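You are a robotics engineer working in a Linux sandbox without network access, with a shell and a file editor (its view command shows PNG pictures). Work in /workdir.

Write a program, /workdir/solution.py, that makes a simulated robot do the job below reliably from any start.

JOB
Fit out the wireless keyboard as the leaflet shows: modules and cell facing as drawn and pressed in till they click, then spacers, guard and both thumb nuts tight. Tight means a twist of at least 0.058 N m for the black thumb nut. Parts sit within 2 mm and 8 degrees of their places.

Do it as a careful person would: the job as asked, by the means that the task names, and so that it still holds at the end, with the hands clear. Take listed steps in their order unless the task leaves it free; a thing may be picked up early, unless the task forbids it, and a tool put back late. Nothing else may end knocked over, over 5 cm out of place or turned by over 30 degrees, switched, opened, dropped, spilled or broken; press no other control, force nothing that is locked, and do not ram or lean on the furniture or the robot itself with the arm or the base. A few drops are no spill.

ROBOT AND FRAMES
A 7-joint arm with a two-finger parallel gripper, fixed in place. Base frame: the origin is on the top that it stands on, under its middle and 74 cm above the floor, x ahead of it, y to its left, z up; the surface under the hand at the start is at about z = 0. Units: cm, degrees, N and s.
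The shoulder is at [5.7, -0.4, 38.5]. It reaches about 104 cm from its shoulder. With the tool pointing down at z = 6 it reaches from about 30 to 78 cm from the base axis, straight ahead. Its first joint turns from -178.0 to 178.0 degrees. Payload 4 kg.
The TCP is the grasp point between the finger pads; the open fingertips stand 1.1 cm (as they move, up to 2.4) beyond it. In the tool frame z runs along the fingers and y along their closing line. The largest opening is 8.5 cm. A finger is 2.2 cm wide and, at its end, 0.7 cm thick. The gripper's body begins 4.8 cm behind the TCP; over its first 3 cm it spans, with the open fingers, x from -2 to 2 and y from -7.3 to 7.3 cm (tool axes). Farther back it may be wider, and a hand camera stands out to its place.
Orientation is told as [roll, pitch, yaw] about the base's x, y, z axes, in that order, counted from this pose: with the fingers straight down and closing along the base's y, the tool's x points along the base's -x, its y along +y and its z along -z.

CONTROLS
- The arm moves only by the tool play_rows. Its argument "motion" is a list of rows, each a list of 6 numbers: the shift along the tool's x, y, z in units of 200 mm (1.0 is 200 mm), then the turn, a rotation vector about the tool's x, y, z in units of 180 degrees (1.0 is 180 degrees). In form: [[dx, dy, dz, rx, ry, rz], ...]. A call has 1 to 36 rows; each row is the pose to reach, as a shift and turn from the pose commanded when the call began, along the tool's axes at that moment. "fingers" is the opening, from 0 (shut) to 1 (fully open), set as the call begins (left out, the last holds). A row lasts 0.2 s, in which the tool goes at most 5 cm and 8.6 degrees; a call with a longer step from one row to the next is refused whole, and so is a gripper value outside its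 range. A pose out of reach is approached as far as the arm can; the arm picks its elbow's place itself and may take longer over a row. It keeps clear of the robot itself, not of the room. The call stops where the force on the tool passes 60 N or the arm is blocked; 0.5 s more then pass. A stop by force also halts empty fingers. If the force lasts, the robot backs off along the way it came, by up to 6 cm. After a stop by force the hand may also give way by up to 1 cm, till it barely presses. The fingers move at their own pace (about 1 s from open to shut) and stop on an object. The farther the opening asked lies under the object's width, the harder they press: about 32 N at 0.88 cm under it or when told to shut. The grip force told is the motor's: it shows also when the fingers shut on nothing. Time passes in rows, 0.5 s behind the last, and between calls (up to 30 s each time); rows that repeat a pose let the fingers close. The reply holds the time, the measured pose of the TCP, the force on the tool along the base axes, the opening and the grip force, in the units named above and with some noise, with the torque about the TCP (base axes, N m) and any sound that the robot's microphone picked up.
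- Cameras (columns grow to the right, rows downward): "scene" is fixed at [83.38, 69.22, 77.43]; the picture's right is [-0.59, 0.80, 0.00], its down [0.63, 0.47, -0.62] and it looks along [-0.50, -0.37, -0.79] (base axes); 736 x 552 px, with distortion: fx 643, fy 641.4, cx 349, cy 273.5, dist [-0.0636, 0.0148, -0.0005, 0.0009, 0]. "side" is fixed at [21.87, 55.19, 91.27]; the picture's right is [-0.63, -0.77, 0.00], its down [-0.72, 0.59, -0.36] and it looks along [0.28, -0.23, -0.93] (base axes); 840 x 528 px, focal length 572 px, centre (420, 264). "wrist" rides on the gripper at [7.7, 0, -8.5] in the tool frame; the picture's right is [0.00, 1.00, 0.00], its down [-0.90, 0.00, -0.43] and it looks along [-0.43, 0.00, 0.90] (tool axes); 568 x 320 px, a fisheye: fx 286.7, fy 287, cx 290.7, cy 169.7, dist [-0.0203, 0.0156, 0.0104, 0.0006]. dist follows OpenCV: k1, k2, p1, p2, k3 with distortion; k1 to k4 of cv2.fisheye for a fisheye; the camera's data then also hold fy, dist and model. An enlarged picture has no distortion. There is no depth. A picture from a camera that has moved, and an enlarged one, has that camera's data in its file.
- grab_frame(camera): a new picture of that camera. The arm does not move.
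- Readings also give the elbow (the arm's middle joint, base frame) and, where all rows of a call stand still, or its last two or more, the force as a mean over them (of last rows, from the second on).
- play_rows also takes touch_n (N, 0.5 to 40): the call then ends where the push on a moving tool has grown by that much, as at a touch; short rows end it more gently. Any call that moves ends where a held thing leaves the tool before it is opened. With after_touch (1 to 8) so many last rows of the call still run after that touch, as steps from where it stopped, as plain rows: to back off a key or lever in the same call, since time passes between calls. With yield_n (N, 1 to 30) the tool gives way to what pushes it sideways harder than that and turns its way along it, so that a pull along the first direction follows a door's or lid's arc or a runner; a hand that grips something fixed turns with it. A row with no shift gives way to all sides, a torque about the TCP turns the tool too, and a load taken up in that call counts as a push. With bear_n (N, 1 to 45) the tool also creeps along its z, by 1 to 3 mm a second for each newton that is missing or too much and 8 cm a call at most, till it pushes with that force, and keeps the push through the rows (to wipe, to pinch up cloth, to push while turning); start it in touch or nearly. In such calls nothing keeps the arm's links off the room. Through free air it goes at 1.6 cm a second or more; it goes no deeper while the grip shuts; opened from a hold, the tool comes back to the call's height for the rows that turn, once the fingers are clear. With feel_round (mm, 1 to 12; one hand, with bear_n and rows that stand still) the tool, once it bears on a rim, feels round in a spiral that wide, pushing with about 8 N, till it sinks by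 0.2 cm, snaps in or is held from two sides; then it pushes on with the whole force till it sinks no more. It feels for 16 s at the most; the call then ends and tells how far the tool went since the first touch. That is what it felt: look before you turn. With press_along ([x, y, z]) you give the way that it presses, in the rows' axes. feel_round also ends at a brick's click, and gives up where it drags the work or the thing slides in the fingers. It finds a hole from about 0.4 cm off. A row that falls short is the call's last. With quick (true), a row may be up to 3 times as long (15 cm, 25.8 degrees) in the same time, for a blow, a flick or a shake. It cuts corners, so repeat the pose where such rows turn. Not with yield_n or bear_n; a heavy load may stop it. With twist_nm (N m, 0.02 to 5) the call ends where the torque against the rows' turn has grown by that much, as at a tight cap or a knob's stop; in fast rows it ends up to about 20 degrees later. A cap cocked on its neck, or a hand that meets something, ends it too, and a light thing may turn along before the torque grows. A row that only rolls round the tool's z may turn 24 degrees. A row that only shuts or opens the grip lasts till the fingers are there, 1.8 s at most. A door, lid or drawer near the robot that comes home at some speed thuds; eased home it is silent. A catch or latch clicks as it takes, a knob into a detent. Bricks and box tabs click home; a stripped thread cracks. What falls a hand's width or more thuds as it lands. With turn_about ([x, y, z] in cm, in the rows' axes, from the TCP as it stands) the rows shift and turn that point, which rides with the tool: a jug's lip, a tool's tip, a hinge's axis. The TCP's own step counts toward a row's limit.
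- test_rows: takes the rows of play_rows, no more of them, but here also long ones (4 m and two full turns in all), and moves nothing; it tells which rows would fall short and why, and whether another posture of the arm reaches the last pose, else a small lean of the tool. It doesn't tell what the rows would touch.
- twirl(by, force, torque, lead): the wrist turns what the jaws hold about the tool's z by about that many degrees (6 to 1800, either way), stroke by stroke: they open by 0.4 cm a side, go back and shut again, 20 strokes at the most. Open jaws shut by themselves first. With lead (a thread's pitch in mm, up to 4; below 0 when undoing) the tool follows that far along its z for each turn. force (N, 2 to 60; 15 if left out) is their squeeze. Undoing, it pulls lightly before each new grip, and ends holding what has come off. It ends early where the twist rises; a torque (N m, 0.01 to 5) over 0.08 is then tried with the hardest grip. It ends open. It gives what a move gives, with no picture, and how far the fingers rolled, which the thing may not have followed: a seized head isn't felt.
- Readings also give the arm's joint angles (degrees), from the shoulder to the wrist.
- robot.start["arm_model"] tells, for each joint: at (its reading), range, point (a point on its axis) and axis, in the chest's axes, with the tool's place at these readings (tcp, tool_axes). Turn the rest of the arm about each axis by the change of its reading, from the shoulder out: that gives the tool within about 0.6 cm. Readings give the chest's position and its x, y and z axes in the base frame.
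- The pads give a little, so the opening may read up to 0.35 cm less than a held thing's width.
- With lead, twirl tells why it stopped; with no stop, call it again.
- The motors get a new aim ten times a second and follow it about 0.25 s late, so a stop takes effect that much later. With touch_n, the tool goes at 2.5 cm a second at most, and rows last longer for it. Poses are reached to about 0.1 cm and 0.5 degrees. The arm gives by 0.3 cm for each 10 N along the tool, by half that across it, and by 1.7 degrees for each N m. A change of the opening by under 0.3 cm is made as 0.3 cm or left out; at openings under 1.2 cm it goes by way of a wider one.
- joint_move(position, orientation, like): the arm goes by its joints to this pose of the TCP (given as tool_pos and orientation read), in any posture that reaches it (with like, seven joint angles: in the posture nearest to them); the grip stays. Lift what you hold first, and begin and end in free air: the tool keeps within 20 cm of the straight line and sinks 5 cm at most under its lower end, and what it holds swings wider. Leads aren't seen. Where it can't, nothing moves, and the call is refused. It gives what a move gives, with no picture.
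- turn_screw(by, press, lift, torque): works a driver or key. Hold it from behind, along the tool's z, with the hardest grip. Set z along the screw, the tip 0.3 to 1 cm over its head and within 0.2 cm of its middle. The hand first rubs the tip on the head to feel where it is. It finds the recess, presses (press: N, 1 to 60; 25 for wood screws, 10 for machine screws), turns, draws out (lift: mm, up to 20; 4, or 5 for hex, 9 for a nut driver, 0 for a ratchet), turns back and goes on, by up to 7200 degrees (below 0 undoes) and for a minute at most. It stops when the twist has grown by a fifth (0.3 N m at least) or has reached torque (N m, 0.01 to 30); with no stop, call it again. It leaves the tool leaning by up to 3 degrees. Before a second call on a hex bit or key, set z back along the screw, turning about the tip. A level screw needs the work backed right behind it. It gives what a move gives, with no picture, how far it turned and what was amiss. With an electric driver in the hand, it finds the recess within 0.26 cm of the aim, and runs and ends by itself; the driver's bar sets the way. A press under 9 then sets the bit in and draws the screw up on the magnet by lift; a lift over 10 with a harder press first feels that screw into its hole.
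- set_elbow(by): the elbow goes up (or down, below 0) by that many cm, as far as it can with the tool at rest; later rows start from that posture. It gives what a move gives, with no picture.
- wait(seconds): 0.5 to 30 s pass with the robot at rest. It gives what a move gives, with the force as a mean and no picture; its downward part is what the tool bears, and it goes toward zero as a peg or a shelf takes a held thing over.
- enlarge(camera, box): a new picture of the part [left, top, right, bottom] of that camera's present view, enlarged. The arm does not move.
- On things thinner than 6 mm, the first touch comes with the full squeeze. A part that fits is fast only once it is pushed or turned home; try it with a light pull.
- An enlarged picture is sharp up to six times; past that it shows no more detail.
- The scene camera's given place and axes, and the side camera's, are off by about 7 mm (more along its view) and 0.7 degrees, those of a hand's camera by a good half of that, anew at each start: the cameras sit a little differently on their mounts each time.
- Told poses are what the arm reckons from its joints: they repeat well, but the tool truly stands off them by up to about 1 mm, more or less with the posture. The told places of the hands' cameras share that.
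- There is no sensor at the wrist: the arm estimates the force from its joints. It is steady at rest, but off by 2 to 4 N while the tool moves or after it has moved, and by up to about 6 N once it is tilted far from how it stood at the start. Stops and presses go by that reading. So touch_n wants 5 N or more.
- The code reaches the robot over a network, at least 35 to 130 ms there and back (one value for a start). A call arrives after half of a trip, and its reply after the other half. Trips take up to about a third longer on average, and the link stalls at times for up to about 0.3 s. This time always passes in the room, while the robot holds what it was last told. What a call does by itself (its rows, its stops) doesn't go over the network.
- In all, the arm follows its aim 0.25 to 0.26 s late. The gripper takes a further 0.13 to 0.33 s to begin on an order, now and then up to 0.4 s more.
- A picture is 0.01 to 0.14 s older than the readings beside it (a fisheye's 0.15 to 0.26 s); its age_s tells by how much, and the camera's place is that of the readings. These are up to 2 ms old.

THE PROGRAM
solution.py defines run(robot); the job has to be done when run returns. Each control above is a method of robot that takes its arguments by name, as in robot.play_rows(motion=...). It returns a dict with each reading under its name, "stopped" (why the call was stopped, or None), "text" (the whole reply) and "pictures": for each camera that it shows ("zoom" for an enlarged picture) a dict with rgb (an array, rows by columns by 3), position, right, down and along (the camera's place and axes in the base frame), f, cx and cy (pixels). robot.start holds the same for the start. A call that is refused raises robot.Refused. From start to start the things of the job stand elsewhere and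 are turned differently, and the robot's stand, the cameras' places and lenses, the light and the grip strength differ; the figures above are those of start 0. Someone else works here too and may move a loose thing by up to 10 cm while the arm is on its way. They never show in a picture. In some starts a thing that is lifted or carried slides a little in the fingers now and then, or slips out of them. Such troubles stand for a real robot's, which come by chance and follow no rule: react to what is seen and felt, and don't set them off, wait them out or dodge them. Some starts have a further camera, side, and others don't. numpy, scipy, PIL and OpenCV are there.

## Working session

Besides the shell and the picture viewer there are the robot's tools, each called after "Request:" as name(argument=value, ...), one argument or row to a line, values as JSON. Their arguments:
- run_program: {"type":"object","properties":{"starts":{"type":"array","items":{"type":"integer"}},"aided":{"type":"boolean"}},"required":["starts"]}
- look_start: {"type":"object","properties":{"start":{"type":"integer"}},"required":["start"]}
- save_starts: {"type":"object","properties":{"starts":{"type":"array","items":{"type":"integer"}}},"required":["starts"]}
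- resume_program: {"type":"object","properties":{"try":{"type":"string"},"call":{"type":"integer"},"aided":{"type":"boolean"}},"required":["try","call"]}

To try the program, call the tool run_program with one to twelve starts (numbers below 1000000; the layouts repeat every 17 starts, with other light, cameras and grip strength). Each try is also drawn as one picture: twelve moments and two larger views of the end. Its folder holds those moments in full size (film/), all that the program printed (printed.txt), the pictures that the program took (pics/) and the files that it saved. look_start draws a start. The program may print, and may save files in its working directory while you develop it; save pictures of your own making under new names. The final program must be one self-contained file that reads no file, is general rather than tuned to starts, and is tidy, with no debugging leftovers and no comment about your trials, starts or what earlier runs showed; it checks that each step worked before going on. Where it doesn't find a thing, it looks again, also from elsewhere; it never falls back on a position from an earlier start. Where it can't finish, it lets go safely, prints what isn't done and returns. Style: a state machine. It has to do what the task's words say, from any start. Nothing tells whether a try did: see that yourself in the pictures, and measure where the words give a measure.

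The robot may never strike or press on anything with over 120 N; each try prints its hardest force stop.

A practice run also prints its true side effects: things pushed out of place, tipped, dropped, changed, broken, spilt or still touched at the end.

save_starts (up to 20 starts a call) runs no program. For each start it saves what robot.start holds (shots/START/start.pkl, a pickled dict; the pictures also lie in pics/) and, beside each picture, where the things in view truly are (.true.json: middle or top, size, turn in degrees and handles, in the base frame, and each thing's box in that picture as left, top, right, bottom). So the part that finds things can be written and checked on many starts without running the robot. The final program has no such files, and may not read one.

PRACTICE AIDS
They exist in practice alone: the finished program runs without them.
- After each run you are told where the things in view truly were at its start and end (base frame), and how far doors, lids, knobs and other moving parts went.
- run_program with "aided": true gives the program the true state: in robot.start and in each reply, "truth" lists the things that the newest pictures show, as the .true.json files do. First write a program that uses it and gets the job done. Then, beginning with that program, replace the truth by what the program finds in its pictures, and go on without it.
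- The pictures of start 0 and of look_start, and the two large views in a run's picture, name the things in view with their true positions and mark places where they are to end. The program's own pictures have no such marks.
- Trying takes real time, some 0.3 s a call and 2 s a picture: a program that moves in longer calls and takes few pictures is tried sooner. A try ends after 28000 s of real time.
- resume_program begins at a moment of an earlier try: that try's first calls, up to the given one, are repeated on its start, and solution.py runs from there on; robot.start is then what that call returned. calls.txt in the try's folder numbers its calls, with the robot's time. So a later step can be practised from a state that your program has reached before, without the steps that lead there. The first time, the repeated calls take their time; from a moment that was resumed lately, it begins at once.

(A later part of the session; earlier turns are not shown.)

```bash
cd /workdir; cat src/s3_arm.py src/s4_plan.py
```

```text
# ---------------------------------------------------------------- the arm

HOME = np.diag([-1.0, 1.0, -1.0])
FULL_OPENING = 8.5
PAD_WIDTH, PAD_THICKNESS, PAD_LENGTH = 2.2, 0.72, 3.75


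def tip_depth(opening):
    """How far the fingertips stand beyond the TCP."""
    return np.sqrt(5.71 ** 2 - (opening / 2 - 0.53) ** 2) - 3.285


def finger_boxes(opening):
    """The pads, their backs and the links, as spans along the tool's axes."""
    tip, y = tip_depth(opening), opening / 2
    one = [(span(PAD_WIDTH / 2), (y, y + PAD_THICKNESS), (tip - PAD_LENGTH, tip)),
           (span(0.75), (y + PAD_THICKNESS, y + 1.35), (tip - PAD_LENGTH, tip - 0.55)),
           (span(1.9), (y, y + 1.6), (tip - 7.0, tip - PAD_LENGTH)),
           (span(1.4), (y + 1.6, y + 3.4), (tip - 7.0, tip - PAD_LENGTH))]
    return one + [(x, (-b, -a), z) for x, (a, b), z in one]


HAND_BODY = np.vstack([skin(span(2.0), span(7.5), (-9.6, -4.7), 1.5), rod(3.9, np.arange(-27, -9, 2.0), 12),
                       skin((-5.5, -3.0), span(2.2), (-12.4, -8.2), 1.5), skin((6.3, 9.8), span(1.5), (-11.7, -8.1), 1.2),
                       skin((3.3, 7.8), span(5.0), (-17.2, -13.8), 2.0)])


@functools.lru_cache(None)
def finger_points(opening):
    return np.vstack([skin(*spans, 0.3 if k % 4 < 2 else 1.0) for k, spans in enumerate(finger_boxes(opening))])


class Kinematics:
    def __init__(self, start):
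        model, chest = start["arm_model"], pose(start["chest position"], np.array(start["chest axes"]).T)
        self.at, (self.low, self.high) = np.array(model["at"]), np.array(model["range"]).T
        self.points, self.axes = carry(chest, model["point"]), unit(np.array(model["axis"]) @ chest[:3, :3].T)
        self.tool = chest @ pose(model["tcp"], np.array(model["tool_axes"]).T)
        self.wrist = carry(inverse(self.tool), self.points[5])
        self.shoulder = self.points[1]
        self.upper, self.fore = norm(self.points[3] - self.points[1]), norm(self.points[5] - self.points[3])

    def forward(self, q):
        """The tool's pose, and a point on each joint's axis with its direction."""
        T, points, axes = np.eye(4), [], []
        for point, axis, change in zip(self.points, self.axes, q - self.at):
            points.append(T[:3, :3] @ point + T[:3, 3])
            axes.append(T[:3, :3] @ axis)
            R = turn(axis * change)
            T = T @ pose(point - R @ point, R)
        return T @ self.tool, np.array(points), np.array(axes)

    def stretch(self, T):
        """The share of the arm's length that this pose takes up."""
        return norm(carry(T, self.wrist) - self.shoulder) / (self.upper + self.fore)

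    def postures(self, T, swings=(0, 20, -20, 45, -45)):
        """Joint angles for the pose, with the elbow up or swung aside by the third joint."""
        wrist = carry(T, self.wrist)
        out = wrist - self.shoulder
        cosine = (out @ out - self.upper ** 2 - self.fore ** 2) / (2 * self.upper * self.fore)
        if not -0.8 < cosine < 0.95:
            return
        bend = np.degrees(np.arccos(cosine))
        lean = angle(out, Z) - heading([self.upper + self.fore * cosine, self.fore * np.sqrt(1 - cosine ** 2)])
        for swing in swings:
            q = np.array([heading(out), lean, swing, bend, 0, 0, 0])
            for _ in range(12):
                straight, points, axes = self.forward(q)
                if norm(wrist - points[5]) < 0.1:
                    break
                J = np.radians(np.cross(axes, points[5] - points))[[0, 1, 3]].T
                q[[0, 1, 3]] += np.clip(np.linalg.lstsq(J, wrist - points[5], rcond=None)[0], -25, 25)
            else:
                continue
            frame = np.array([np.cross(axes[5], axes[4]), axes[5], axes[4]])
            M = frame @ T[:3, :3] @ straight[:3, :3].T @ frame.T
            first, middle = heading(M[:2, 2]), angle(M[:, 2], Z)
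            last = heading((turn(-Y * middle) @ turn(-Z * first) @ M)[:, 0])
            for ends in ([first, middle, last], [first + 180, -middle, last + 180]):
                angles = wrap(np.r_[q[:4], ends])
                if self.slack(angles) > 3:
                    yield angles

    def slack(self, q):
        return np.minimum(q - self.low, self.high - q).min()

    def links(self, q):
        """The tool's pose, and points along the middle of the upper arm, the forearm and the wrist."""
        T, points, _ = self.forward(q)
        chain = points[[1, 3, 5, 6]]
        return T, np.vstack([np.linspace(a, b, 8) for a, b in zip(chain, chain[1:])])


class Arm:
    """The robot's controls in terms of poses, with its newest readings."""

    def __init__(self, robot):
        self.robot = robot
        self.note(robot.start)

    def note(self, reply):
        self.pose = pose(reply["tool_pos"], Rotation.from_euler("xyz", reply["orientation"], degrees=True).as_matrix() @ HOME)
        self.joints, self.force = np.array(reply["joint angles"]), np.array(reply["force"])
        self.opening, self.grip = reply["opening"], reply["grasp_force"]
        self.text, self.stopped = reply["text"], reply["stopped"]

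    def call(self, control, **arguments):
        try:
            self.note(getattr(self.robot, control)(**arguments))
        except self.robot.Refused as refusal:
            raise Setback(f"{control} was refused: {refusal}")

    def rows(self, steps, opening=None, **options):
        """Plays shifts and turns, given along the base's axes from the present aim."""
        R = self.pose[:3, :3]
        motion = [[float(v) for v in np.r_[step[:3] @ R / 20, step[3:] @ R / 180]] for step in np.asarray(steps, float)]
        if opening is not None:
            options["fingers"] = float(np.clip(opening / FULL_OPENING, 0, 1))
        self.call("play_rows", motion=motion, **options)

    def shift(self, shift, spin=(0, 0, 0), pace=1.5, rest=0, **options):
        """A straight move by at most pace for each row, then rows that stand still."""
        count = int(np.clip(np.ceil(max(norm(shift) / pace, norm(spin) / 6)), 1, 36 - rest))
        shares = np.r_[np.arange(1, count + 1) / count, np.ones(rest)]
        self.rows(shares[:, None] * np.r_[shift, spin], **options)

    def line(self, T, **options):
        step = gap(self.pose, T)
        self.shift(step[:3], step[3:], **options)

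    def swing(self, T, q):
        orientation = Rotation.from_matrix(T[:3, :3] @ HOME).as_euler("xyz", degrees=True)
        self.call("joint_move", position=T[:3, 3].tolist(), orientation=orientation.tolist(), like=q.tolist())

    def fingers(self, opening):
        self.rows(np.zeros((3, 6)), opening=opening)

    def wait(self, seconds=0.5):
        self.call("wait", seconds=seconds)


# ---------------------------------------------------------------- moving about

class Room:
    """What stands where, for keeping clear of it."""

    def __init__(self):
        self.things = {"stand": (STAND, np.eye(4))}

    def distances(self, points, skip=(), within=8.0):
        """How far each point is from the nearest thing, up to within."""
        least = np.full(len(points), within)
        for name, (shape, T) in self.things.items():
            if name not in skip:
                local = carry(inverse(T), points)
                near = ((local > shape.low - within) & (local < shape.high + within)).all(1)
                if near.any():
                    least[near] = np.minimum(least[near], shape.distance(local[near]))
        return least

    def clearance(self, points, skip=(), within=8.0):
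        return min(points[:, 2].min(), self.distances(points, skip, within).min())

    def floor(self, spots, names=("board", "keyboard")):
        """The height of the table, or of the top of one of these things, at each spot."""
        eye = np.r_[spots.mean(0), 3000]
        rays = unit(np.c_[spots, np.zeros(len(spots))] - eye)
        depths = [shape.cast(carry(inverse(T), eye), rays @ T[:3, :3])[1] for shape, T in map(self.things.get, names)]
        return np.maximum(0, eye[2] + np.min(depths, 0) * rays[:, 2])

    def paints_met(self, eye, rays):
        paints, nearest = np.full(len(rays), "", "U8"), np.full(len(rays), np.inf)
        for shape, T in self.things.values():
            solid, depth = shape.cast(carry(inverse(T), eye), rays @ T[:3, :3])
            paints, nearest = np.where(depth < nearest, shape.paints[solid], paints), np.minimum(depth, nearest)
        return paints

    def in_sight(self, eye, points):
        """Whether neither the leaflet nor the robot's stand hides the points."""
        rays = unit(points - eye)
        return all((shape.cast(carry(inverse(T), eye), rays @ T[:3, :3])[1] > norm(points - eye) - 1).all()
                   for name, (shape, T) in self.things.items() if name in ("leaflet", "stand"))


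class Pilot:
    """Takes the hand from one free pose to another."""

    def __init__(self, arm, kinematics, room):
        self.arm, self.kinematics, self.room = arm, kinematics, room
        self.load = np.zeros((0, 3))
        self.hub = None

    def hand(self):
        fingers = [skin(*spans, 1.5) for spans in finger_boxes(self.arm.opening)]
        return np.vstack([HAND_BODY, self.load] + fingers)

    def posture(self, T, near=None):
        """The best joint angles for the pose that keep the arm off the room, or None."""
        def cost(q):
            travel = 0 if near is None else 0.15 * np.abs(q - near).max()
            return abs(q[2]) + 0.5 * abs(q[4]) + 2 * max(0, 25 - abs(q[5])) + 2 * max(0, 20 - self.kinematics.slack(q)) + travel

        for q in sorted(self.kinematics.postures(T), key=cost):
            if self.kinematics.slack(q) > 6 and self.room.clearance(self.kinematics.links(q)[1], ("stand",)) > 6:
                return q
        return None

    def approach(self, T, height, near=None):
        """Joint angles for the pose that much above T, such that the hand can go straight down to T; or None."""
        low = self.posture(T, near)
        if low is None:
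            return None
        for q in self.kinematics.postures(nudged(T, Z * height), (low[2],)):
            if np.abs(q - low).max() < 25 and self.kinematics.slack(q) > 6:
                return q
        return None

    def passable(self, a, b, hand, margin):
        """Whether the joints may run evenly from a to b."""
        start, end = self.kinematics.forward(a)[0][:3, 3], self.kinematics.forward(b)[0][:3, 3]
        for share in np.linspace(0, 1, int(np.abs(b - a)[:6].max() / 2 + abs(b - a)[6] / 8) + 3)[1:-1]:
            T, links = self.kinematics.links(a + (b - a) * share)
            if T[2, 3] < min(start[2], end[2]) - 4 or norm(T[:3, 3] - start - (end - start) * share) > 18:
                return False
            if self.room.clearance(carry(T, hand), within=3.0) < margin or self.room.clearance(links, ("stand",)) < 5.5:
                return False
        return True

    def raised(self, T, q, height):
        """A pose that much higher, drawn in toward the shoulder if need be, with its posture."""
        inward = unit((self.kinematics.shoulder - T[:3, 3]) * [1, 1, 0])
        for pull in (0, 3, 7):
            higher = nudged(T, Z * height + inward * pull)
            options = list(self.kinematics.postures(higher, (q[2],)))
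            if options and height:
                return [(higher, min(options, key=lambda option: np.abs(option - q).max()))]
        return []

    def routes(self, T, q):
        """Lists of stops on the way to the pose, the plainest first."""
        here, now = self.arm.pose, self.arm.joints
        yield []
        for height in (4, 9, 16):
            leave, arrive = self.raised(here, now, height), self.raised(T, q, height)
            yield from (arrive, leave, leave + arrive)
        for height, share in itertools.product((0, 6, 14, 24), (0.5, 0, 1) if self.hub is not None else ()):
            middle = self.hub.copy()
            middle[6] = now[6] + (q[6] - now[6]) * share
            yield self.raised(here, now, height) + [(self.kinematics.forward(middle)[0], middle)] + self.raised(T, q, height)

    def travel(self, T, q=None):
        q = self.posture(T, self.arm.joints) if q is None else q
        if q is None:
            raise Setback("a pose is out of reach")
        hand = self.hand()
        margin = min(2.0, 0.7 * min(self.room.clearance(carry(end, hand)) for end in (self.arm.pose, T)))
        for route in self.routes(T, q):
            stops = [self.arm.joints] + [angles for _, angles in route] + [q]
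            if all(self.passable(a, b, hand, margin) for a, b in zip(stops, stops[1:])) \
                    and all(self.arm.swing(*stop) for stop in route + [(T, q)]):
                return
        raise Setback("there is no free way to a pose")


# ---------------------------------------------------------------- choosing grips

Pinch = collections.namedtuple("Pinch", "axes width line seats")
Grasp = collections.namedtuple("Grasp", "grip width opening posture seats")
HOVER = 3.5


def pinches(kind):
    """The ways to close on a part: axes with y along the closing line, and the line on the part that the pads meet."""
    if kind in SOCKETS:
        half_x, half_y = SHAPES[kind].solids[0].max(0)[:2]
        return [Pinch(turn(Z * 90), 2 * half_x, np.linspace(-X, X, 40) * half_y, True),
                Pinch(np.eye(3), 2 * half_y, np.linspace(-X, X, 40) * half_x, False)]
    if kind == "cell":
        return [Pinch(turn(Y * roll) @ turn(Z * 90), 1.4, np.linspace(-X, X, 40) * 2.4, True) for roll in range(0, 360, 10)] \
            + [Pinch(turn(Y * roll), 4.96, np.linspace(-X, X, 10) * 0.25, False) for roll in (0, 180)]
    if kind == "guard":
        return [Pinch(turn(X * roll), 5.4, np.linspace(-X, X, 100) * 9.7, True) for roll in (0, 180)]
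    width, ends = (1.2, (-1.0, 1.0)) if kind == "spacer" else (1.6, (-0.28, 0.34))
    return [Pinch(turn(Z * spin), width, np.linspace(*ends, 20)[:, None] * Z, True) for spin in range(0, 180, 15)]


def layings(kind, closing):
    """The ways to lay a part down from a grip: its direction that then points up, and how much work is left."""
    if kind == "cell":
        tilts, up = dict.fromkeys(range(0, 360, 30 if abs(closing[1]) > 0.5 else 180), 1), np.cross(closing, Y + 1e-3 * X)
    else:
        tilts, up = dict(spacer={0: 1, 180: 1, 90: 3, -90: 3}, nut={0: 1, 90: 3, -90: 3, 180: 5},
                         guard={0: 1, 180: 1}).get(kind, {0: 1, 180: 4}), Z - closing * closing[2]
    if kind in SOCKETS and abs(closing[0]) > 0.7:
        # Stood on one end and leaning toward its pins, a module drops onto them.
        tilts.update({side * tilt: 1.3 + tilt / 60 for tilt in range(30, 76, 5) for side in (-1, 1)})
    return [(turn(closing * tilt) @ unit(up), work) for tilt, work in tilts.items()]


def squared(kind, T):
    """For a round part, the same pose with its x axis level."""
    if kind not in ("cell", "spacer", "nut"):
        return T
    axis = Y if kind == "cell" else Z
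    across = np.cross(T[:3, :3] @ axis, Z)
    return T if norm(across) < 0.08 else pose(T[:3, 3], righting(T[:3, 0], across * (np.sign(across @ T[:3, 0]) or 1)) @ T[:3, :3])


class Planner:
    """Chooses how to take a part: so that it can go straight to its seat, or else be laid down better."""

    def __init__(self, pilot, room):
        self.pilot, self.room = pilot, room

    def options(self, kind, T, pinch, R):
        """For one attitude R of the hand to the part: (cost, where the fingertips stand, whether it seats the part)."""
        world, floor = T[:3, :3] @ R, self.room.floor(T[None, :2, 3], ("board",))[0]
        tips = box(np.arange(-2.6, 2.61, 0.2), [0], np.arange(-1.7, 1.61, 0.05))
        line = pinch.line @ pinch.axes.T @ R
        inside = np.minimum(PAD_WIDTH / 2 - np.abs(line[:, 0] - tips[:, :1]), tips[:, 2:] - line[:, 2])
        met = inside > 0.04
        bite, length = inside.max(1), met.mean(1) * norm(line[-1] - line[0])
        off_centre = norm(met @ line / np.maximum(met.sum(1), 1)[:, None])
        cost = 3 * np.exp(-np.maximum(bite, 0) / 0.08) + 0.1 / (length + 0.02) + 0.12 * off_centre + 0.04 * norm(tips) \
            + 0.4 * (angle(world[:, 2], -Z) / 65) ** 2 + 0.8 * abs(world[2, 1])

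        def lowest(up):
            return tips @ up - PAD_WIDTH / 2 * abs(up[0]) - (pinch.width / 2 + 0.5 + PAD_THICKNESS) * abs(up[1])

        cost[T[2, 3] + lowest(world[2]) < floor + 0.12] = np.inf
        found = []
        if pinch.seats and (pinch.axes[:, 2] @ R[:, 2] < -0.999 or kind == "spacer" and R[2, 2] > 0.999):
            offsets, depths = SEATING_GRIPS[kind]
            found += [(0.3 * abs(x - offsets[0]) + 0.5 * abs(z - depths[0]) + 0.3 * norm(world[2, :2]), np.array([x, 0, z]), True)
                      for x in offsets for z in depths]
        for up, work in layings(kind, R[:, 1]):
            lean = angle(up, -R[:, 2])
            if lean < (66 if up @ R[:, 0] > 0 else 51) and work < self.work_left(kind, T) + 0.5:
                fall = np.maximum(0, (SHAPES[kind].corners @ up).min() + 0.08 - lowest(up @ R))
                total = np.where(fall < 0.6, cost + work + 1.5 * fall + 0.4 * (lean / 65) ** 2, np.inf).reshape(27, -1)
                best = total.argmin(1) + np.arange(27) * total.shape[1]
                found += [(total.flat[k], tips[k], False) for k in np.r_[best, best - 6] if total.flat[k] < work + 4]
        return found

    @staticmethod
    def work_left(kind, T):
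        tilt = angle(T[:3, 2], Z)
        return 1 if kind in ("cell", "guard") or tilt < 15 else 3 if tilt < 130 else 5

    def choose(self, name, kind, T, shunned=(), margin=0.08):
        """The cheapest grasp that the room and the arm allow; those like the shunned grips cost more."""
        found, attitudes = [], []
        for pinch, side, lean in itertools.product(pinches(kind), (0, 180), range(-180, 180, 5)):
            R = pinch.axes @ turn(Y * lean) @ hand_axes(side)
            world = T[:3, :3] @ R
            if angle(world[:, 2], -Z) < (67 if world[2, 0] > 0 else 52) and abs(world[2, 1]) < 0.6:
                penalty = sum(0.6 for old in shunned if norm(turn_of(world @ old[:3, :3].T)) < 20)
                penalty += norm(turn_of(world @ self.pilot.arm.pose[:3, :3].T)) / 2000
                found += [(cost + penalty, len(attitudes), tips, seats) for cost, tips, seats in self.options(kind, T, pinch, R)]
                attitudes.append((R, pinch.width))
        best, postures = (np.inf, None), {}
        for cost, k, tips, seats in sorted(found, key=lambda option: option[0]):
            if cost >= best[0]:
                break
            if postures.get(k, True) is None:
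                continue
            R, width = attitudes[k]
            grip = pose(R @ (tips - Z * tip_depth(width)), R)
            if k not in postures and self.room.clearance(carry(T @ grip, HAND_BODY), (name,), 2.0) < 1.0:
                postures[k] = None
                continue
            for play, extra in ((1.1, 0), (0.6, 0.15)):
                fingers = carry(T @ grip, finger_points(round(width + play, 2)))
                free = self.room.distances(fingers, (name, "board"), 0.6).min()
                total = cost + extra + 1.2 * (0.6 - free) ** 2
                if total < best[0] and min(free, self.room.clearance(fingers, (name,), 0.6)) > margin \
                        and self.room.clearance(fingers + Z * HOVER / 2, (name,), 0.6) > margin:
                    if k not in postures:
                        postures[k] = self.pilot.approach(T @ grip, HOVER, self.pilot.arm.joints)
                    if postures[k] is not None:
                        best = total, Grasp(grip, width, width + play, postures[k], seats)
        print("   plan cost", round(best[0], 2), len(found), len(postures))  #dbg
        return best[1]

    def free_spots(self, kit, kind, near):
        """Places on the board with room round them, within easy reach."""
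        local = box(np.arange(-27, 27.1, 1.0), np.arange(-9, 9.1, 1.0), [BOARD_TOP + 0.5])
        spots = carry(kit, local)
        free = np.minimum(self.room.distances(spots, ("board",), 5.0), (BOARD.high[:2] + 1 - np.abs(local[:, :2])).min(1))
        out = norm((spots - self.pilot.kinematics.shoulder)[:, :2])
        merit = np.minimum(free, SHAPES[kind].radius + 2.2) - 0.02 * norm(spots - near) - 0.2 * np.maximum(0, np.abs(out - 49) - 15)
        return spots[distinct(spots[:, None] / 10, merit, 8)] - Z * 0.5

    def laying(self, kit, kind, held, width):
        """The hand's pose, and the posture above it, for laying the held part on a free place."""
        shape, hand = SHAPES[kind], self.pilot.arm.pose
        corners, fingers = carry(held, shape.corners), finger_points(round(width + 0.7, 2))
        ways = []
        for up, work in layings(kind, held[1, :3]):
            up = held[:3, :3] @ up
            fall, lean = max(0.05, (corners @ up).min() + 0.08 - (fingers @ up).min()), angle(up, -Z)
            if lean < 68 and fall < 0.9:
                ways.append((work + 1.5 * fall + 0.4 * (lean / 65) ** 2, work, up, fall))
        spots = self.free_spots(kit, kind, hand[:3, 3])
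        for (_, work, up, fall), spot in itertools.product(sorted(ways, key=lambda way: way[0]), spots):
            poses = []
            for azimuth in range(0, 360, 15):
                R = turn(Z * azimuth) @ righting(up)
                poses.append(pose(spot - R @ held[:3, 3] * [1, 1, 0] + Z * (fall - (corners @ up).min()), R))
            for k in np.argsort([norm(gap(hand, T)[3:]) for T in poses]):
                # Where a further turn is to come, the hand will need the opposite side as well.
                sides = [poses[k]] + [poses[k - 12]] * (work >= 3)
                if all(self.room.clearance(carry(T, HAND_BODY), within=2.0) > 1.0
                       and self.room.distances(carry(T, np.vstack([fingers, corners])), ("board",), 1.0).min() > 0.5 for T in sides):
                    postures = [self.pilot.approach(T, HOVER, self.pilot.arm.joints) for T in sides]
                    if all(q is not None for q in postures):
                        print("   lay", round(work, 2), "fall", round(fall, 2), "lean", round(angle(up, -Z)), carry(inverse(kit), spot).round(1))  #dbg
                        return poses[k], postures[0]
        raise Setback("there is no free place to lay the part down")
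```

```bash
cd /workdir; cat src/s5_eyes.py dev/common.py
```

```text
# ---------------------------------------------------------------- looking

class Eyes:
    """Aims the cameras, and learns how they truly sit on their mounts."""

    def __init__(self, robot, arm, pilot, room):
        self.robot, self.arm, self.pilot, self.room = robot, arm, pilot, room
        self.lenses = robot.start["pictures"]
        self.corrections = {camera: np.eye(4) for camera in self.lenses}
        self.white = np.ones(3)
        self.mount = inverse(arm.pose) @ View(self.lenses["wrist"], np.eye(4)).told

    def enlarge(self, camera, corners):
        try:
            picture = self.robot.enlarge(camera=camera, box=[int(round(c)) for c in corners])["pictures"]["zoom"]
        except self.robot.Refused as refusal:
            raise Setback(f"no picture: {refusal}")
        return View(picture, self.corrections[camera], self.white)

    def overview(self, camera="scene"):
        return self.enlarge(camera, (0, 0, *self.lenses[camera]["rgb"].shape[1::-1]))

    def snap(self, point, radius):
        """A picture from the hand of what lies within radius of the point."""
        lens = self.lenses["wrist"]
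        size = np.array(lens["rgb"].shape[1::-1])
        local = carry(inverse(self.arm.pose @ self.mount @ self.corrections["wrist"]), point)
        middle = unit(local[:2]) * np.radians(angle(local, Z)) * lens["f"] + [lens["cx"], lens["cy"]]
        half = np.clip(lens["f"] * np.arctan(radius / norm(local)), 47, size.min() / 2)
        middle = np.clip(middle, half, size - half)
        view = self.enlarge("wrist", np.r_[middle - half, middle + half])
        fingers = Shape([("black", box(*spans)) for spans in finger_boxes(self.arm.opening)], 10)
        view.masks = [(fingers, self.arm.pose)]
        return view

    def stance(self, point, R, distance, up=0.0, aside=0.0):
        """The hand's pose from which the point appears that many degrees off the picture's middle."""
        sight = self.mount[:3, :3] @ turn([up, aside, 0]) @ Z
        return pose(point - R @ (self.mount[:3, 3] + sight * distance), R)

    def look(self, point, radius, distance=19.0, unlike=(), slope=(24, 44), apart=65, skip=()):
        """Goes to the handiest place that shows the point, from a side unlike that of the views given."""
        hand, options = self.pilot.hand(), []
        offsets = list(itertools.product((4, 15), (0, -18, 18))) if radius < 0.3 * distance else [(4, 0)]
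        for azimuth, pitch, (up, aside) in itertools.product(range(0, 360, 20), (-15, 0, 15, 30, 50), offsets):
            T = self.stance(point, hand_axes(azimuth, pitch), distance, up, aside)
            back = carry(T, self.mount[:3, 3]) - point
            if slope[0] <= angle(back, Z) <= slope[1] and 0.38 < self.pilot.kinematics.stretch(T) < 0.98 \
                    and all(abs(wrap(heading(back) - heading(view.eye - point))) >= apart for view in unlike):
                step = gap(self.arm.pose, T)
                options.append((norm(step[3:]) + 2 * norm(step[:3]) + abs(pitch), T, point + back))
        best = []
        for _, T, eye in sorted(options, key=lambda option: option[0]):
            if self.room.in_sight(eye, point[None], skip) and self.room.clearance(carry(T, hand)) > 2:
                q = self.pilot.posture(T, self.arm.joints)
                if q is not None:
                    best.append((np.abs(q - self.arm.joints).max() + abs(q[2]), T, q))
                    if len(best) == 6:
                        break
        if not best:
            raise Setback("there is no place to look from")
        self.pilot.travel(*min(best, key=lambda option: option[0])[1:])
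        return self.snap(point, radius)

    def find_board(self, camera):
        """The kit's rough pose, from the green of the board round the keyboard."""
        view, step = self.overview(camera), 0.5
        ground = pixel_grid((-30, -100), (125, 125), step)
        red, green, blue = np.moveaxis(view.image + 8, 2, 0)
        pixels = view.project(np.dstack([ground, np.full(ground.shape[:2], BOARD_TOP)])).astype(np.float32)
        greenness = np.where((green > 1.2 * red) & (green > 1.02 * blue), 1, -1).astype(np.float32)
        seen = cv2.remap(greenness, pixels[..., 0], pixels[..., 1], cv2.INTER_LINEAR)
        patch, best = pixel_grid((-36, -36), (36.1, 36.1), step), (-np.inf, None)
        for yaw in range(0, 360, 2):
            x, y = np.moveaxis(patch @ turn(Z * yaw)[:2, :2], 2, 0)
            x = np.abs(x)
            expected = 2.0 * ((x < 29) & (np.abs(y) < 11.5)) - ((x < 32) & (np.abs(y) < 14.5))
            expected[(x < 11) & (y > -11.5) & (y < 2.8)] = -1
            expected[(x < 11) & (y > 5) & (y < 12)] = 0
            _, score, _, at = cv2.minMaxLoc(cv2.matchTemplate(seen, np.float32(expected / np.abs(expected).sum()), cv2.TM_CCORR))
            if score > best[0]:
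                best = score, pose([*(ground[at[1], at[0]] + 36), 0], turn(Z * yaw))
        if best[0] < 0.45:
            raise Setback(f"the {camera} camera does not show the kit board")
        return best[1]

    def calibrate(self, kit):
        """Views the keyboard from several sides; that gives both its pose and the hand camera's true mount."""
        yaw, sightings = heading(kit[:3, 0]), []
        stances = [(-90, 0, 30)] + [(azimuth, pitch, 21) for azimuth, pitch in
                                    ((-90, -22), (-30, 0), (30, 0), (90, 0), (150, 0), (180, -20), (-150, 0), (-90, 45))]
        while stances:
            middle = carry(kit, [0, ROW, DECK])
            poses = [self.stance(middle, hand_axes(yaw + azimuth, pitch), distance, 6) for azimuth, pitch, distance in stances]
            postures = [self.pilot.posture(T, self.arm.joints) for T in poses]
            k = int(np.argmin([np.inf if q is None else abs(q - self.arm.joints).max() for q in postures])) if sightings else 0
            stances.pop(k)
            if postures[k] is None or self.room.clearance(carry(poses[k], self.pilot.hand())) < 2:
                continue
            self.pilot.travel(poses[k], postures[k])
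            view = self.snap(middle, 8.5 if sightings else 15)
            rough, alike = slide_onto(KEYBOARD, kit, view, 2 if sightings else 7)
            fit = Fit(KEYBOARD, rough, [view], (10, 8, 6, 4, 3, 2), (1, 1, 1, 2, 2, 4))
            if alike > 0.4 and fit.support > 0.4:
                kit = kit if sightings else level(fit.pose, 0)
                sightings.append((view, fit))
        if len(sightings) < 5:
            raise Setback("the keyboard was not made out from enough sides")
        kit, views = self.solve_mount(sightings, kit), [view for view, _ in sightings]
        for reaches in ((10, 8, 6, 4, 3, 2), (5, 3, 2)):
            for view in views:
                view.pose = view.told @ self.corrections["wrist"]
            fits = [Fit(KEYBOARD, kit, [view], reaches, (0.3, 0.3, 0.3, 1, 1, 1)) for view in views]
            best = max(fit.support for fit in fits)
            kit = self.solve_mount([(view, fit) for view, fit in zip(views, fits) if fit.support > 0.85 * best], kit)
        deck = carry(kit, box(np.linspace(-8, 8, 33), (-3.9, -3.6, 1.6), [DECK]))
        colours = np.vstack([view.sample(view.project(deck)[None])[0] for view in views])
        self.white = self.white * np.median(colours / colours[:, 1:2], axis=0)
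        return kit

    def solve_mount(self, sightings, kit):
        play = np.diag(np.square([0.03, 0.03, 0.03, 0.06, 0.06, 0.06]))
        weights = [np.linalg.cholesky(np.linalg.inv(np.linalg.inv(fit.certainty) + play)).T for _, fit in sightings]

        def unpack(x):
            return pose(x[:3], turn(x[3:6])), nudged(kit, x[6:9], Z * x[9])

        def errors(x):
            correction, true_kit = unpack(x)
            return np.concatenate([W @ gap(view.told @ correction @ inverse(view.pose) @ fit.pose, true_kit)
                                   for W, (view, fit) in zip(weights, sightings)] + [x[:6] / 0.5, [unpack(x)[1][2, 3] / 0.1]])

        solved = least_squares(errors, np.zeros(10), loss="soft_l1")
        self.corrections["wrist"], kit = unpack(solved.x)
        return kit


import pickle,time
np.set_printoptions(precision=3,suppress=True,linewidth=200)
MARKS=dict(blue=[1.5*Y,-1.5*Y,X],red=[1.5*Y,-1.5*Y,X],purple=[1.5*Y,-1.5*Y,X],cell=[2*Y,-2*Y],spacer=[Z,-Z],nut=[Z,-Z])
NAMES=dict(blue='blue con',red='red radio',purple='purple',cell='green cell',spacer='brass',nut='black')
class Rig:
  def __init__(s,robot,state=None):
    s.robot=robot
    s.arm=arm=Arm(robot); s.kin=kin=Kinematics(robot.start if state is None else state['start']); s.room=room=Room(); s.pilot=pilot=Pilot(arm,kin,room); s.log=[]; s.tag=''
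    class Wrap:
        Refused=robot.Refused; start=robot.start if state is None else state['start']
        def enlarge(w,**kw):
            r=robot.enlarge(**kw); p=dict(r['pictures']['zoom']); p['rgb']=cv2.imencode('.png',p['rgb'])[1]
            s.log.append(dict(tag=s.tag,cam=kw['camera'],pic=p,tool=arm.pose.copy(),opening=arm.opening,q=arm.joints,truth=r.get('truth')))
            return r
    p0=arm.pose
    if state: arm.note(state['start'])
    s.eyes=eyes=Eyes(Wrap(),arm,pilot,room); arm.note(robot.start)
    s.truth=robot.start.get('truth')
    kit=eyes.find_board('scene')
    s.furnish(kit)
    arm.shift(Z*(37-arm.pose[2,3]),pace=3)
    yaw=heading(kit[:3,0])
    T=pose(carry(kit,[0,-4,36]),hand_axes(yaw-90)); pilot.hub=pilot.posture(nudged(T,Z*-8)); pilot.travel(T)
    s.tag='calib'; s.furnish(eyes.calibrate(kit))
    t=[t for t in s.truth if t['name']=='leaflet'][0]
    room.things['leaflet']=(Shape([('unseen',[(x,y,z) for x in (-21,21) for y,z in ((-9.9,0),(5.2,26.8),(9.65,0))])],50),pose([*t['centre'][:2],0],turn(Z*t['yaw'])))
  def furnish(s,kit): s.kit=kit; s.yaw=heading(kit[:3,0]); s.room.things.update(fixtures=(FIXTURES,kit),keyboard=(KEYBOARD,kit),leaflet=(LEAFLET_ZONE,kit))
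  def locate(s,k,n=0):
    t=[t for t in s.truth if t['name'].startswith(NAMES[k])][n]; c=np.array(t['centre']); V=[]; s.tag=t
    for i in range(2): V.append(s.eyes.look(c,3.4,19,V))
    R=np.array([turn(Z*a) for a in range(0,360,5)]*20); tt=np.r_[c[:2],t['foot_top_z'][0]+ORIGIN[k]]+np.random.default_rng(0).normal(size=(len(R),3))*0.1
    H=search(Pattern(SHAPES[k],MARKS[k]),V,R,tt); F=[]
    for m,T in H:
        T=level(T,t['foot_top_z'][0]+ORIGIN[k]) if k!='cell' else T
        F.append(Fit(SHAPES[k],T,V,(12,8,6,4,3,2),(1,1,1,.1,.1,20)))
    f=max(F,key=lambda f:f.support); print(k,'found',f.pose[:3,3],round(f.support,2),t['centre']); return f.pose
  def say(s,label):
    a=s.arm; i=a.text.find('ound'); print(label,carry(inverse(s.kit),a.pose[:3,3]),'F',a.force,'open',a.opening,a.grip,'|',(a.stopped or '')[:40],'|',a.text[:a.text.find('t:')][:400].replace('\n',' ') if 0 else extra(a.text))
  def dump(s,**kw): pickle.dump(dict(log=s.log,kit=s.kit,corr=s.eyes.corrections['wrist'],white=s.eyes.white,truth=s.truth,mount=s.eyes.mount,**kw),open('data.pkl','wb'))
def extra(text):
    keys=('joints allow','stopped in','mean force','t:','tool_pos','orientation','force','ft_torque','opening','grasp_force','joint angles','elbow','chest')
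    return ' / '.join(l for l in text.split('\n') if not l.strip().startswith(keys))[:420]
```

```bash
cd /workdir; cat dev/t15.py dev/ds.py; cat dev/x3.py
```

```text
exec(open('/workdir/dev/ds.py').read())
PO={**pickle.load(open('/workdir/dev/cal/poses0.pkl','rb')),**pickle.load(open('/workdir/dev/cal/poses9.pkl','rb'))}
class FakeArm: pass
for st in map(int,sys.argv[1].split(',')):
    D=load(st); kit=D['kit']; room=room_of(D); S=pickle.load(open(f'/workdir/shots/{st}/start.pkl','rb'))
    kin=Kinematics(S); arm=FakeArm(); pilot=Pilot(arm,kin,room); arm.opening=3
    arm.pose=pose(carry(kit,[0,-4,28]),hand_axes(heading(kit[:3,0])-90)); arm.joints=pilot.hub=pilot.posture(arm.pose); pl=Planner(pilot,room)
    L=[(f'{k}{i}',k,T) for i,((s,k,c),T) in enumerate(PO.items()) if s==st]
    for n,k,T in L: room.things[n]=(SHAPES[k],T)
    for n,k,T in L:
        for it in range(4):
            t0=time.time(); T=squared(k,T); import io,contextlib; buf=io.StringIO()
            with contextlib.redirect_stdout(buf): g=pl.choose(n,k,T)
            if g is None: print(st,k,'NO PLAN',round(time.time()-t0,1)); break
            H=T@g.grip; tips=g.grip[:3,:3].T@g.grip[:3,3]+Z*tip_depth(g.width)
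            if not g.seats or it or angle(H[:3,2],-Z)>3 or float(buf.getvalue().split()[2])>0.2:
                print(st,k,it,'tilt',round(angle(T[:3,2],Z)),'w',round(g.width,1),'open',round(g.opening,1),'lean',round(angle(H[:3,2],-Z)*np.sign(H[2,0])),'roll',round(90-angle(H[:3,1],Z)),'tips',tips[[0,2]].round(2),g.seats,buf.getvalue().strip()[5:],round(time.time()-t0,1),'s')
            room.things.pop(n)
            if g.seats: break
            arm.pose=nudged(H,Z*HOVER); arm.joints=g.posture; t0=time.time()
            try: P,q=pl.laying(kit,k,inverse(g.grip),g.width)
            except Setback as e: print('  ',e); break
            T=P@inverse(g.grip); up=T[2,:3]
            if k in SOCKETS and angle(up,Z)<80: T=level(T,1.88)
            else: T[2,3]=1-(SHAPES[k].corners@up).min()
            room.things[n]=(SHAPES[k],T); arm.pose=nudged(P,Z*HOVER); arm.joints=q
import glob,pickle,sys,time
for _f in sorted(glob.glob('/workdir/src/s*.py')): exec(compile(open(_f).read(),_f,'exec'))
sys.path.insert(0,'/workdir/dev'); from mont import mont
np.set_printoptions(precision=3,suppress=True,linewidth=200)
def load(s):
    f=[g for g in glob.glob(f'/workdir/runs/0*_start{s}/data.pkl') if int(g.split('/')[-2][:3]) in (8,9,10)][0]
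    D=pickle.load(open(f,'rb'))
    try: D.update(pickle.load(open(f'/workdir/dev/cal/{s}.pkl','rb')))
    except FileNotFoundError: pass
    return D
def view(D,e,corr=None):
    p=dict(e['pic']); p['rgb']=cv2.imdecode(p['rgb'],1)
    v=View(p,(D['corr'] if corr is None else corr) if e['cam']=='wrist' else np.eye(4),D.get('white',np.ones(3))); v.rgb=p['rgb']; v.tool=e['tool']
    if e['cam']=='wrist': v.masks=[(Shape([("black", box(*spans)) for spans in finger_boxes(e['opening'])], 10),e['tool'])]
    return v
def views(D,tag): return [view(D,e) for e in D['log'] if e['tag']==tag]
def parts(D):
    out=[]
    for e in D['log']:
        if isinstance(e['tag'],dict) and e['tag'] not in out: out.append(e['tag'])
    return out
def bgr(v,g=0.7): return np.ascontiguousarray((255*(v.rgb/255.)**g).astype(np.uint8)[...,::-1])
def overlay(shape,T,v,z=1,crop=None,im=None,col=(0,255,255)):
    i,uv,n=outline(shape,T,v)
    if im is None: im=cv2.resize(bgr(v),None,fx=z,fy=z,interpolation=cv2.INTER_CUBIC)
    for q in (uv+.5)*z-.5: cv2.circle(im,(int(round(q[0]*16)),int(round(q[1]*16))),10,col,-1,cv2.LINE_AA,4)
    if crop:
        c=(v.project(T[:3,3])*z).astype(int); c=np.clip(c,crop//2,np.array(im.shape[1::-1])-crop//2); im=im[c[1]-crop//2:c[1]+crop//2,c[0]-crop//2:c[0]+crop//2]
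    return im
def ortho(v,T,xr,yr,z,res):
    g=pixel_grid((xr[0],-yr[1]),(xr[1],-yr[0]),1/res)*[1,-1]
    P=carry(T,np.dstack([g,np.full(g.shape[:2],z)])); uv=v.project(P).astype(np.float32)
    return cv2.remap(bgr(v),uv[...,0],uv[...,1],cv2.INTER_CUBIC)
KIND={'blue':'blue','red':'red','purple':'purple','green':'cell','brass':'spacer','black':'nut'}
def kind(t): return KIND[t['name'].split()[0]]
def room_of(D):
    kit=D['kit']; t=[t for t in D['truth'] if t['name']=='leaflet'][0]; L=pose([*t['centre'][:2],0],turn(Z*t['yaw']))@pose([0,-9.65,0])
    room=Room(); room.things.update(board=(BOARD,kit),fixtures=(FIXTURES,kit),keyboard=(KEYBOARD,kit),leaflet=(LEAFLET,L),guard=(SHAPES['guard'],kit@pose([0,8.5,1.85]))); return room

def run(robot):
    arm=Arm(robot)
    def ang():
        r=robot.enlarge(camera='wrist',box=[240,170,340,270]); return [(t['centre'],t['yaw']) for t in r['truth'] if t['name'].startswith('black')]
    print(ang(), [t for t in robot.start.get('truth',[]) if t['name'].startswith('black')])
    for tq in (0.07,0.07,0.08,0.08,0.1,0.1,0.12,0.15,0.2,0.25,0.3,0.4):
        arm.call('twirl',by=120,force=15,torque=tq,lead=0.7); print(tq,arm.pose[:3,3],extra(arm.text),ang())
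```

```bash
cd /workdir; cat dev/x1.py dev/x2.py; cat dev/t13.py dev/t14.py | head -120; ls runs | head -80 | tr '\n' ' '
```

```text
def run(robot):
    g=Rig(robot); arm,eyes,pilot,kit=g.arm,g.eyes,g.pilot,g.kit
    try:
      for k,w in (('blue',1.8),('red',1.6),('purple',1.4)):
        P=g.locate(k); g.tag=k+' hold'
        G=P@pose([0,0,tip_depth(w)-0.22],hand_axes(-90))
        arm.fingers(w+1.2); pilot.travel(nudged(G,Z*4)); arm.line(nudged(G,Z*0.5)); arm.line(G,rest=2); g.say('at'); print(gap(arm.pose,G))
        eyes.snap(P[:3,3],2.2)
        arm.fingers(0); g.say('shut'); held=inverse(arm.pose)@P
        arm.shift(Z*5,rest=2); v=eyes.snap((arm.pose@held)[:3,3],2.2)
        f=Fit(SHAPES[k],arm.pose@held,[v],(14,10,6,4,3,2),(.3,.3,.05,3,3,5)); print('inhand',f.support,gap(held,inverse(arm.pose)@f.pose)); held=inverse(arm.pose)@f.pose
        S=kit@pose([SOCKETS[k][0],ROW,SOCKET_TOP+0.88]); T=S@inverse(held)
        pilot.travel(nudged(T,Z*3)); arm.line(nudged(T,Z*0.4),rest=2); print('aim',gap(arm.pose,nudged(T,Z*0.4)))
        v=eyes.snap(S[:3,3],5); v.masks.append((SHAPES[k],arm.pose@held))
        fk=Fit(KEYBOARD,kit,[v],(8,6,4,3,2),(.2,.2,.02,.1,.1,.5)); print('kb',fk.support,gap(S,fk.pose@inverse(kit)@S))
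        S=fk.pose@inverse(kit)@S; T=S@inverse(held); eyes.snap(S[:3,3],2.2)
        for off in ((.25,0),(0,.2),(.15,0),(0,.12),(-.1,0),(0,-.06),(0,0)):
            A=nudged(T,kit[:3,:3]@[*off,0.3]); arm.line(A,rest=2); print('off',off,gap(arm.pose,A))
            arm.shift(-Z*1.0,pace=0.1,touch_n=6); g.say('touch'); sunk=T[2,3]-arm.pose[2,3]; print('   sunk',round(sunk,3))
            if sunk>0.2: break
            arm.shift(Z*0.4,rest=1)
        eyes.snap(S[:3,3],2.2)
        for i in range(9):
            arm.shift(-Z*0.2*(i+1),pace=0.1,touch_n=8,rest=0) if 0 else arm.rows(np.zeros((4,6)),bear_n=4+3*i); g.say(f'bear {4+3*i}')
            if 'click' in arm.text: break
        eyes.snap(S[:3,3],2.2)
        arm.fingers(w+0.8); arm.shift(Z*3); eyes.snap(S[:3,3],2.6)
    finally: g.dump()

def run(robot):
    g=Rig(robot); arm,eyes,pilot,kit=g.arm,g.eyes,g.pilot,g.kit
    def pick(k,P,G,w,rad=2.2):
        g.tag=k+' hold'
        arm.fingers(w+1.2); pilot.travel(nudged(G,Z*4)); arm.line(nudged(G,Z*0.5)); arm.line(G,rest=2); print('at',gap(arm.pose,G))
        arm.fingers(0); g.say('shut'); held=inverse(arm.pose)@P
        arm.shift(Z*5,rest=2); v=eyes.snap((arm.pose@held)[:3,3],rad)
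        f=Fit(SHAPES[k],arm.pose@held,[v],(14,10,6,4,3,2),(.3,.3,.03,2,2,5)); print('inhand',f.support,gap(held,inverse(arm.pose)@f.pose)); return inverse(arm.pose)@f.pose
    def over(k,S,held,up=0.4):
        T=S@inverse(held)
        pilot.travel(nudged(T,Z*4)); arm.line(nudged(T,Z*up),rest=2); print('aim',gap(arm.pose,nudged(T,Z*up)))
        v=eyes.snap(S[:3,3],5 if k!='guard' else 20); v.masks.append((SHAPES[k],arm.pose@held))
        fk=Fit(KEYBOARD,kit,[v],(8,6,4,3,2),(.2,.2,.02,.1,.1,.2)); print('kb',fk.support,gap(S,fk.pose@inverse(kit)@S))
        S=fk.pose@inverse(kit)@S; T=S@inverse(held); eyes.snap(S[:3,3],2.2); arm.line(nudged(T,Z*up),rest=2); print('aim',gap(arm.pose,nudged(T,Z*up))); return T
    try:
        k='cell'; P=g.locate(k); P=pose(P[:3,3],turn(Z*(heading(P[:3,1])-90)))
        held=pick(k,P,P@pose([0,0,tip_depth(1.4)-0.5],hand_axes(-90)),1.4,3)
        C=arm.pose@held; held=inverse(arm.pose)@pose(C[:3,3],turn(Z*(heading(C[:3,1])-90)))
        S=kit@pose([HOLDER,ROW,DECK+0.163+0.7]); T=over(k,S,held,1.6)
        arm.shift(-Z*2.0,pace=0.1,touch_n=6); g.say('touch'); print('  above',arm.pose[2,3]-T[2,3]); eyes.snap(S[:3,3],3)
        for i in range(9):
            arm.rows(np.zeros((4,6)),bear_n=4+3*i); g.say(f'bear {4+3*i}'); print('  above',arm.pose[2,3]-T[2,3])
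        arm.fingers(2.2); arm.shift(Z*3); eyes.snap(S[:3,3],3.2)
        for n in (0,1):
            k='spacer'; P=g.locate(k,n)
            a=min(range(0,360,60),key=lambda a:abs(wrap(heading(P[:3,0])+a-g.yaw+90))); P=P@pose(R=turn(Z*a))
            held=pick(k,P,P@pose([0,0,tip_depth(1.04)+0.1],hand_axes(0)),1.04)
            held[:3,:3]=hand_axes(0).T
            S=kit@pose([STUDS[n],ROW,DECK+1.0],turn(Z*-90)); T=over(k,S,held,3.2)
            arm.shift(-Z*3.5,pace=0.2,touch_n=6); g.say('touch'); print('  above',arm.pose[2,3]-T[2,3]); eyes.snap(S[:3,3],3)
            arm.rows(np.zeros((4,6)),bear_n=8); g.say('bear'); print('  above',arm.pose[2,3]-T[2,3])
            arm.fingers(2.0); arm.shift(Z*4); eyes.snap(S[:3,3],3.2)
        k='guard'; P=kit@pose([0,8.5,1.85]); V=[]; g.tag='guard'
        for i in range(2): V.append(eyes.look(P[:3,3],12,26,V,apart=40))
        f=Fit(SHAPES[k],P,V,(6,4,3,2),(1,1,.02,.1,.1,3)); print('guard',f.support,gap(P,f.pose)); P=f.pose
        held=pick(k,P,P@pose([0,0,tip_depth(5.4)-0.5],hand_axes(0)),5.4,20); eyes.snap(carry(arm.pose@held,[9.4,0,0]),2)
        S=kit@pose([0,ROW,DECK+2.15]); T=over(k,S,held,1.2); eyes.snap(carry(S,[9.4,0,0]),2)
        arm.shift(-Z*1.5,pace=0.1,touch_n=6); g.say('touch'); print('  above',arm.pose[2,3]-T[2,3]); eyes.snap(carry(S,[9.4,0,0]),2)
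        arm.rows(np.zeros((4,6)),bear_n=8); g.say('bear'); print('  above',arm.pose[2,3]-T[2,3])
        arm.fingers(6.4); arm.shift(Z*4); eyes.look(S[:3,3],12,26)
        for n in (0,1):
            k='nut'; P=g.locate(k,n); P=pose(P[:3,3],turn(Z*g.yaw))
            held=pick(k,P,P@pose([0,0,tip_depth(1.6)-0.5],hand_axes(-90)),1.6)
            held[:3,:3]=hand_axes(-90).T
            S=kit@pose([STUDS[n],ROW,DECK+2.3+0.88]); T=over(k,S,held,1.0)
            arm.shift(-Z*1.2,pace=0.1,touch_n=6); g.say('touch'); print('  above',arm.pose[2,3]-T[2,3]); eyes.snap(S[:3,3],2.2)
            for i in range(6):
                arm.call('twirl',by=720,force=15,torque=0.07,lead=0.7); g.say('twirl'); print('  above',arm.pose[2,3]-T[2,3]); eyes.snap(S[:3,3],2.2)
                if i==0: print(arm.text)
                if arm.stopped: break
            arm.fingers(2.6); arm.shift(Z*4); eyes.snap(S[:3,3],3.2)
    finally: g.dump()
exec(open('/workdir/dev/ds.py').read())
out={}
for st in map(int,sys.argv[1].split(',')):
    D=load(st); kit=D['kit']; room=room_of(D); print('start',st)
    for k in TELLTALES:
        side=1 if k in('nut','spacer') else -1; V=views(D,f'survey{side}'); t0=time.time()
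        B=blobs(k,V,room,carry(kit,[22*side,0,1]),19); tb=time.time()-t0
        C=[t for t in parts(D) if kind(t)==k]
        miss=[round(float(b[0]),2) for b in B if min(norm(b[1]-c['centre']) for c in C)>=2][:1]
        for t in C:
            hit=[(i,b) for i,b in enumerate(B) if norm(b[1]-t['centre'])<2]
            if not hit: print('  ',k,'NO BLOB'); hit=[(-1,(0,np.array(t['centre'])))]
            i,(s,spot)=hit[0]; W=views(D,t)[:2]; t0=time.time(); g=room.floor(spot[None,:2],['board'])[0]
            f=recognise(k,W,spot,g); T=f.pose; out[st,k,str(t['centre'])]=T
            err=(t['tilt']-angle(T[:3,2],Z)) if k!='cell' else angle(T[:3,1],Z)-90
            mid=carry(T,(SHAPES[k].corners.max(0)+SHAPES[k].corners.min(0))/2)
            others=[(o,round(float(recognise(o,W,spot,g).credit),2)) for o in {'cell':['red','purple'],'purple':['nut','spacer','blue'],'blue':['purple','nut'],'red':['cell','spacer','purple'],'nut':['purple'],'spacer':[]}[k]] if st%4==0 else ''
            print('  ',k,i,round(s,2),miss,'off',round(norm(spot-t['centre']),1),'tilt',t['tilt'],'err',round(err),'yaw',round(wrap(heading(T[:3,1])-90-t['yaw'])) if k not in('nut','spacer') else '',(mid-t['centre']).round(2),'sup %.2f credit %.2f'%(f.support,f.credit),others,round(tb,1))
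pickle.dump(out,open(f'/workdir/dev/cal/poses{sys.argv[1][0]}.pkl','wb'))
exec(open('/workdir/dev/ds.py').read())
ims=[]
for st in range(17):
    D=load(st); kit=D['kit']; room=room_of(D); line=f'{st}'
    for k in ('cell','spacer'):
        side=1 if k in('nut','spacer') else -1; V=views(D,f'survey{side}')
        B=blobs(k,V,room,carry(kit,[22*side,0,1]),19)
        C=[t for t in parts(D) if kind(t)==k]
        miss=[round(float(b[0]),2) for b in B if min(norm(b[1]-c['centre']) for c in C)>=2][:1]
        for t in C:
            hit=[(i,round(float(b[0]),3),round(float(norm(b[1]-t['centre'])),1)) for i,b in enumerate(B) if norm(b[1]-t['centre'])<2.2]
            line+=f' {k} {hit[:1]} {miss}'
            if k=='spacer' and (not hit or hit[0][1]<0.06):
                for v in V:
                    c=v.project(np.array(t['centre'])).astype(int); im=bgr(v,1)[max(c[1]-30,0):c[1]+30,max(c[0]-30,0):c[0]+30]
                    if im.size: ims.append(cv2.resize(im,(180,180),interpolation=cv2.INTER_CUBIC))
    print(line)
mont(ims,'/workdir/v/b.png',8)
003_start3 004_start3 005_start3 006_start3 007_start3 008_start10 009_start0 009_start2 009_start3 009_start4 009_start5 009_start7 010_start1 010_start11 010_start12 010_start13 010_start14 010_start15 010_start16 010_start6 010_start8 010_start9 011_start16 012_start16 013_start16 
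```

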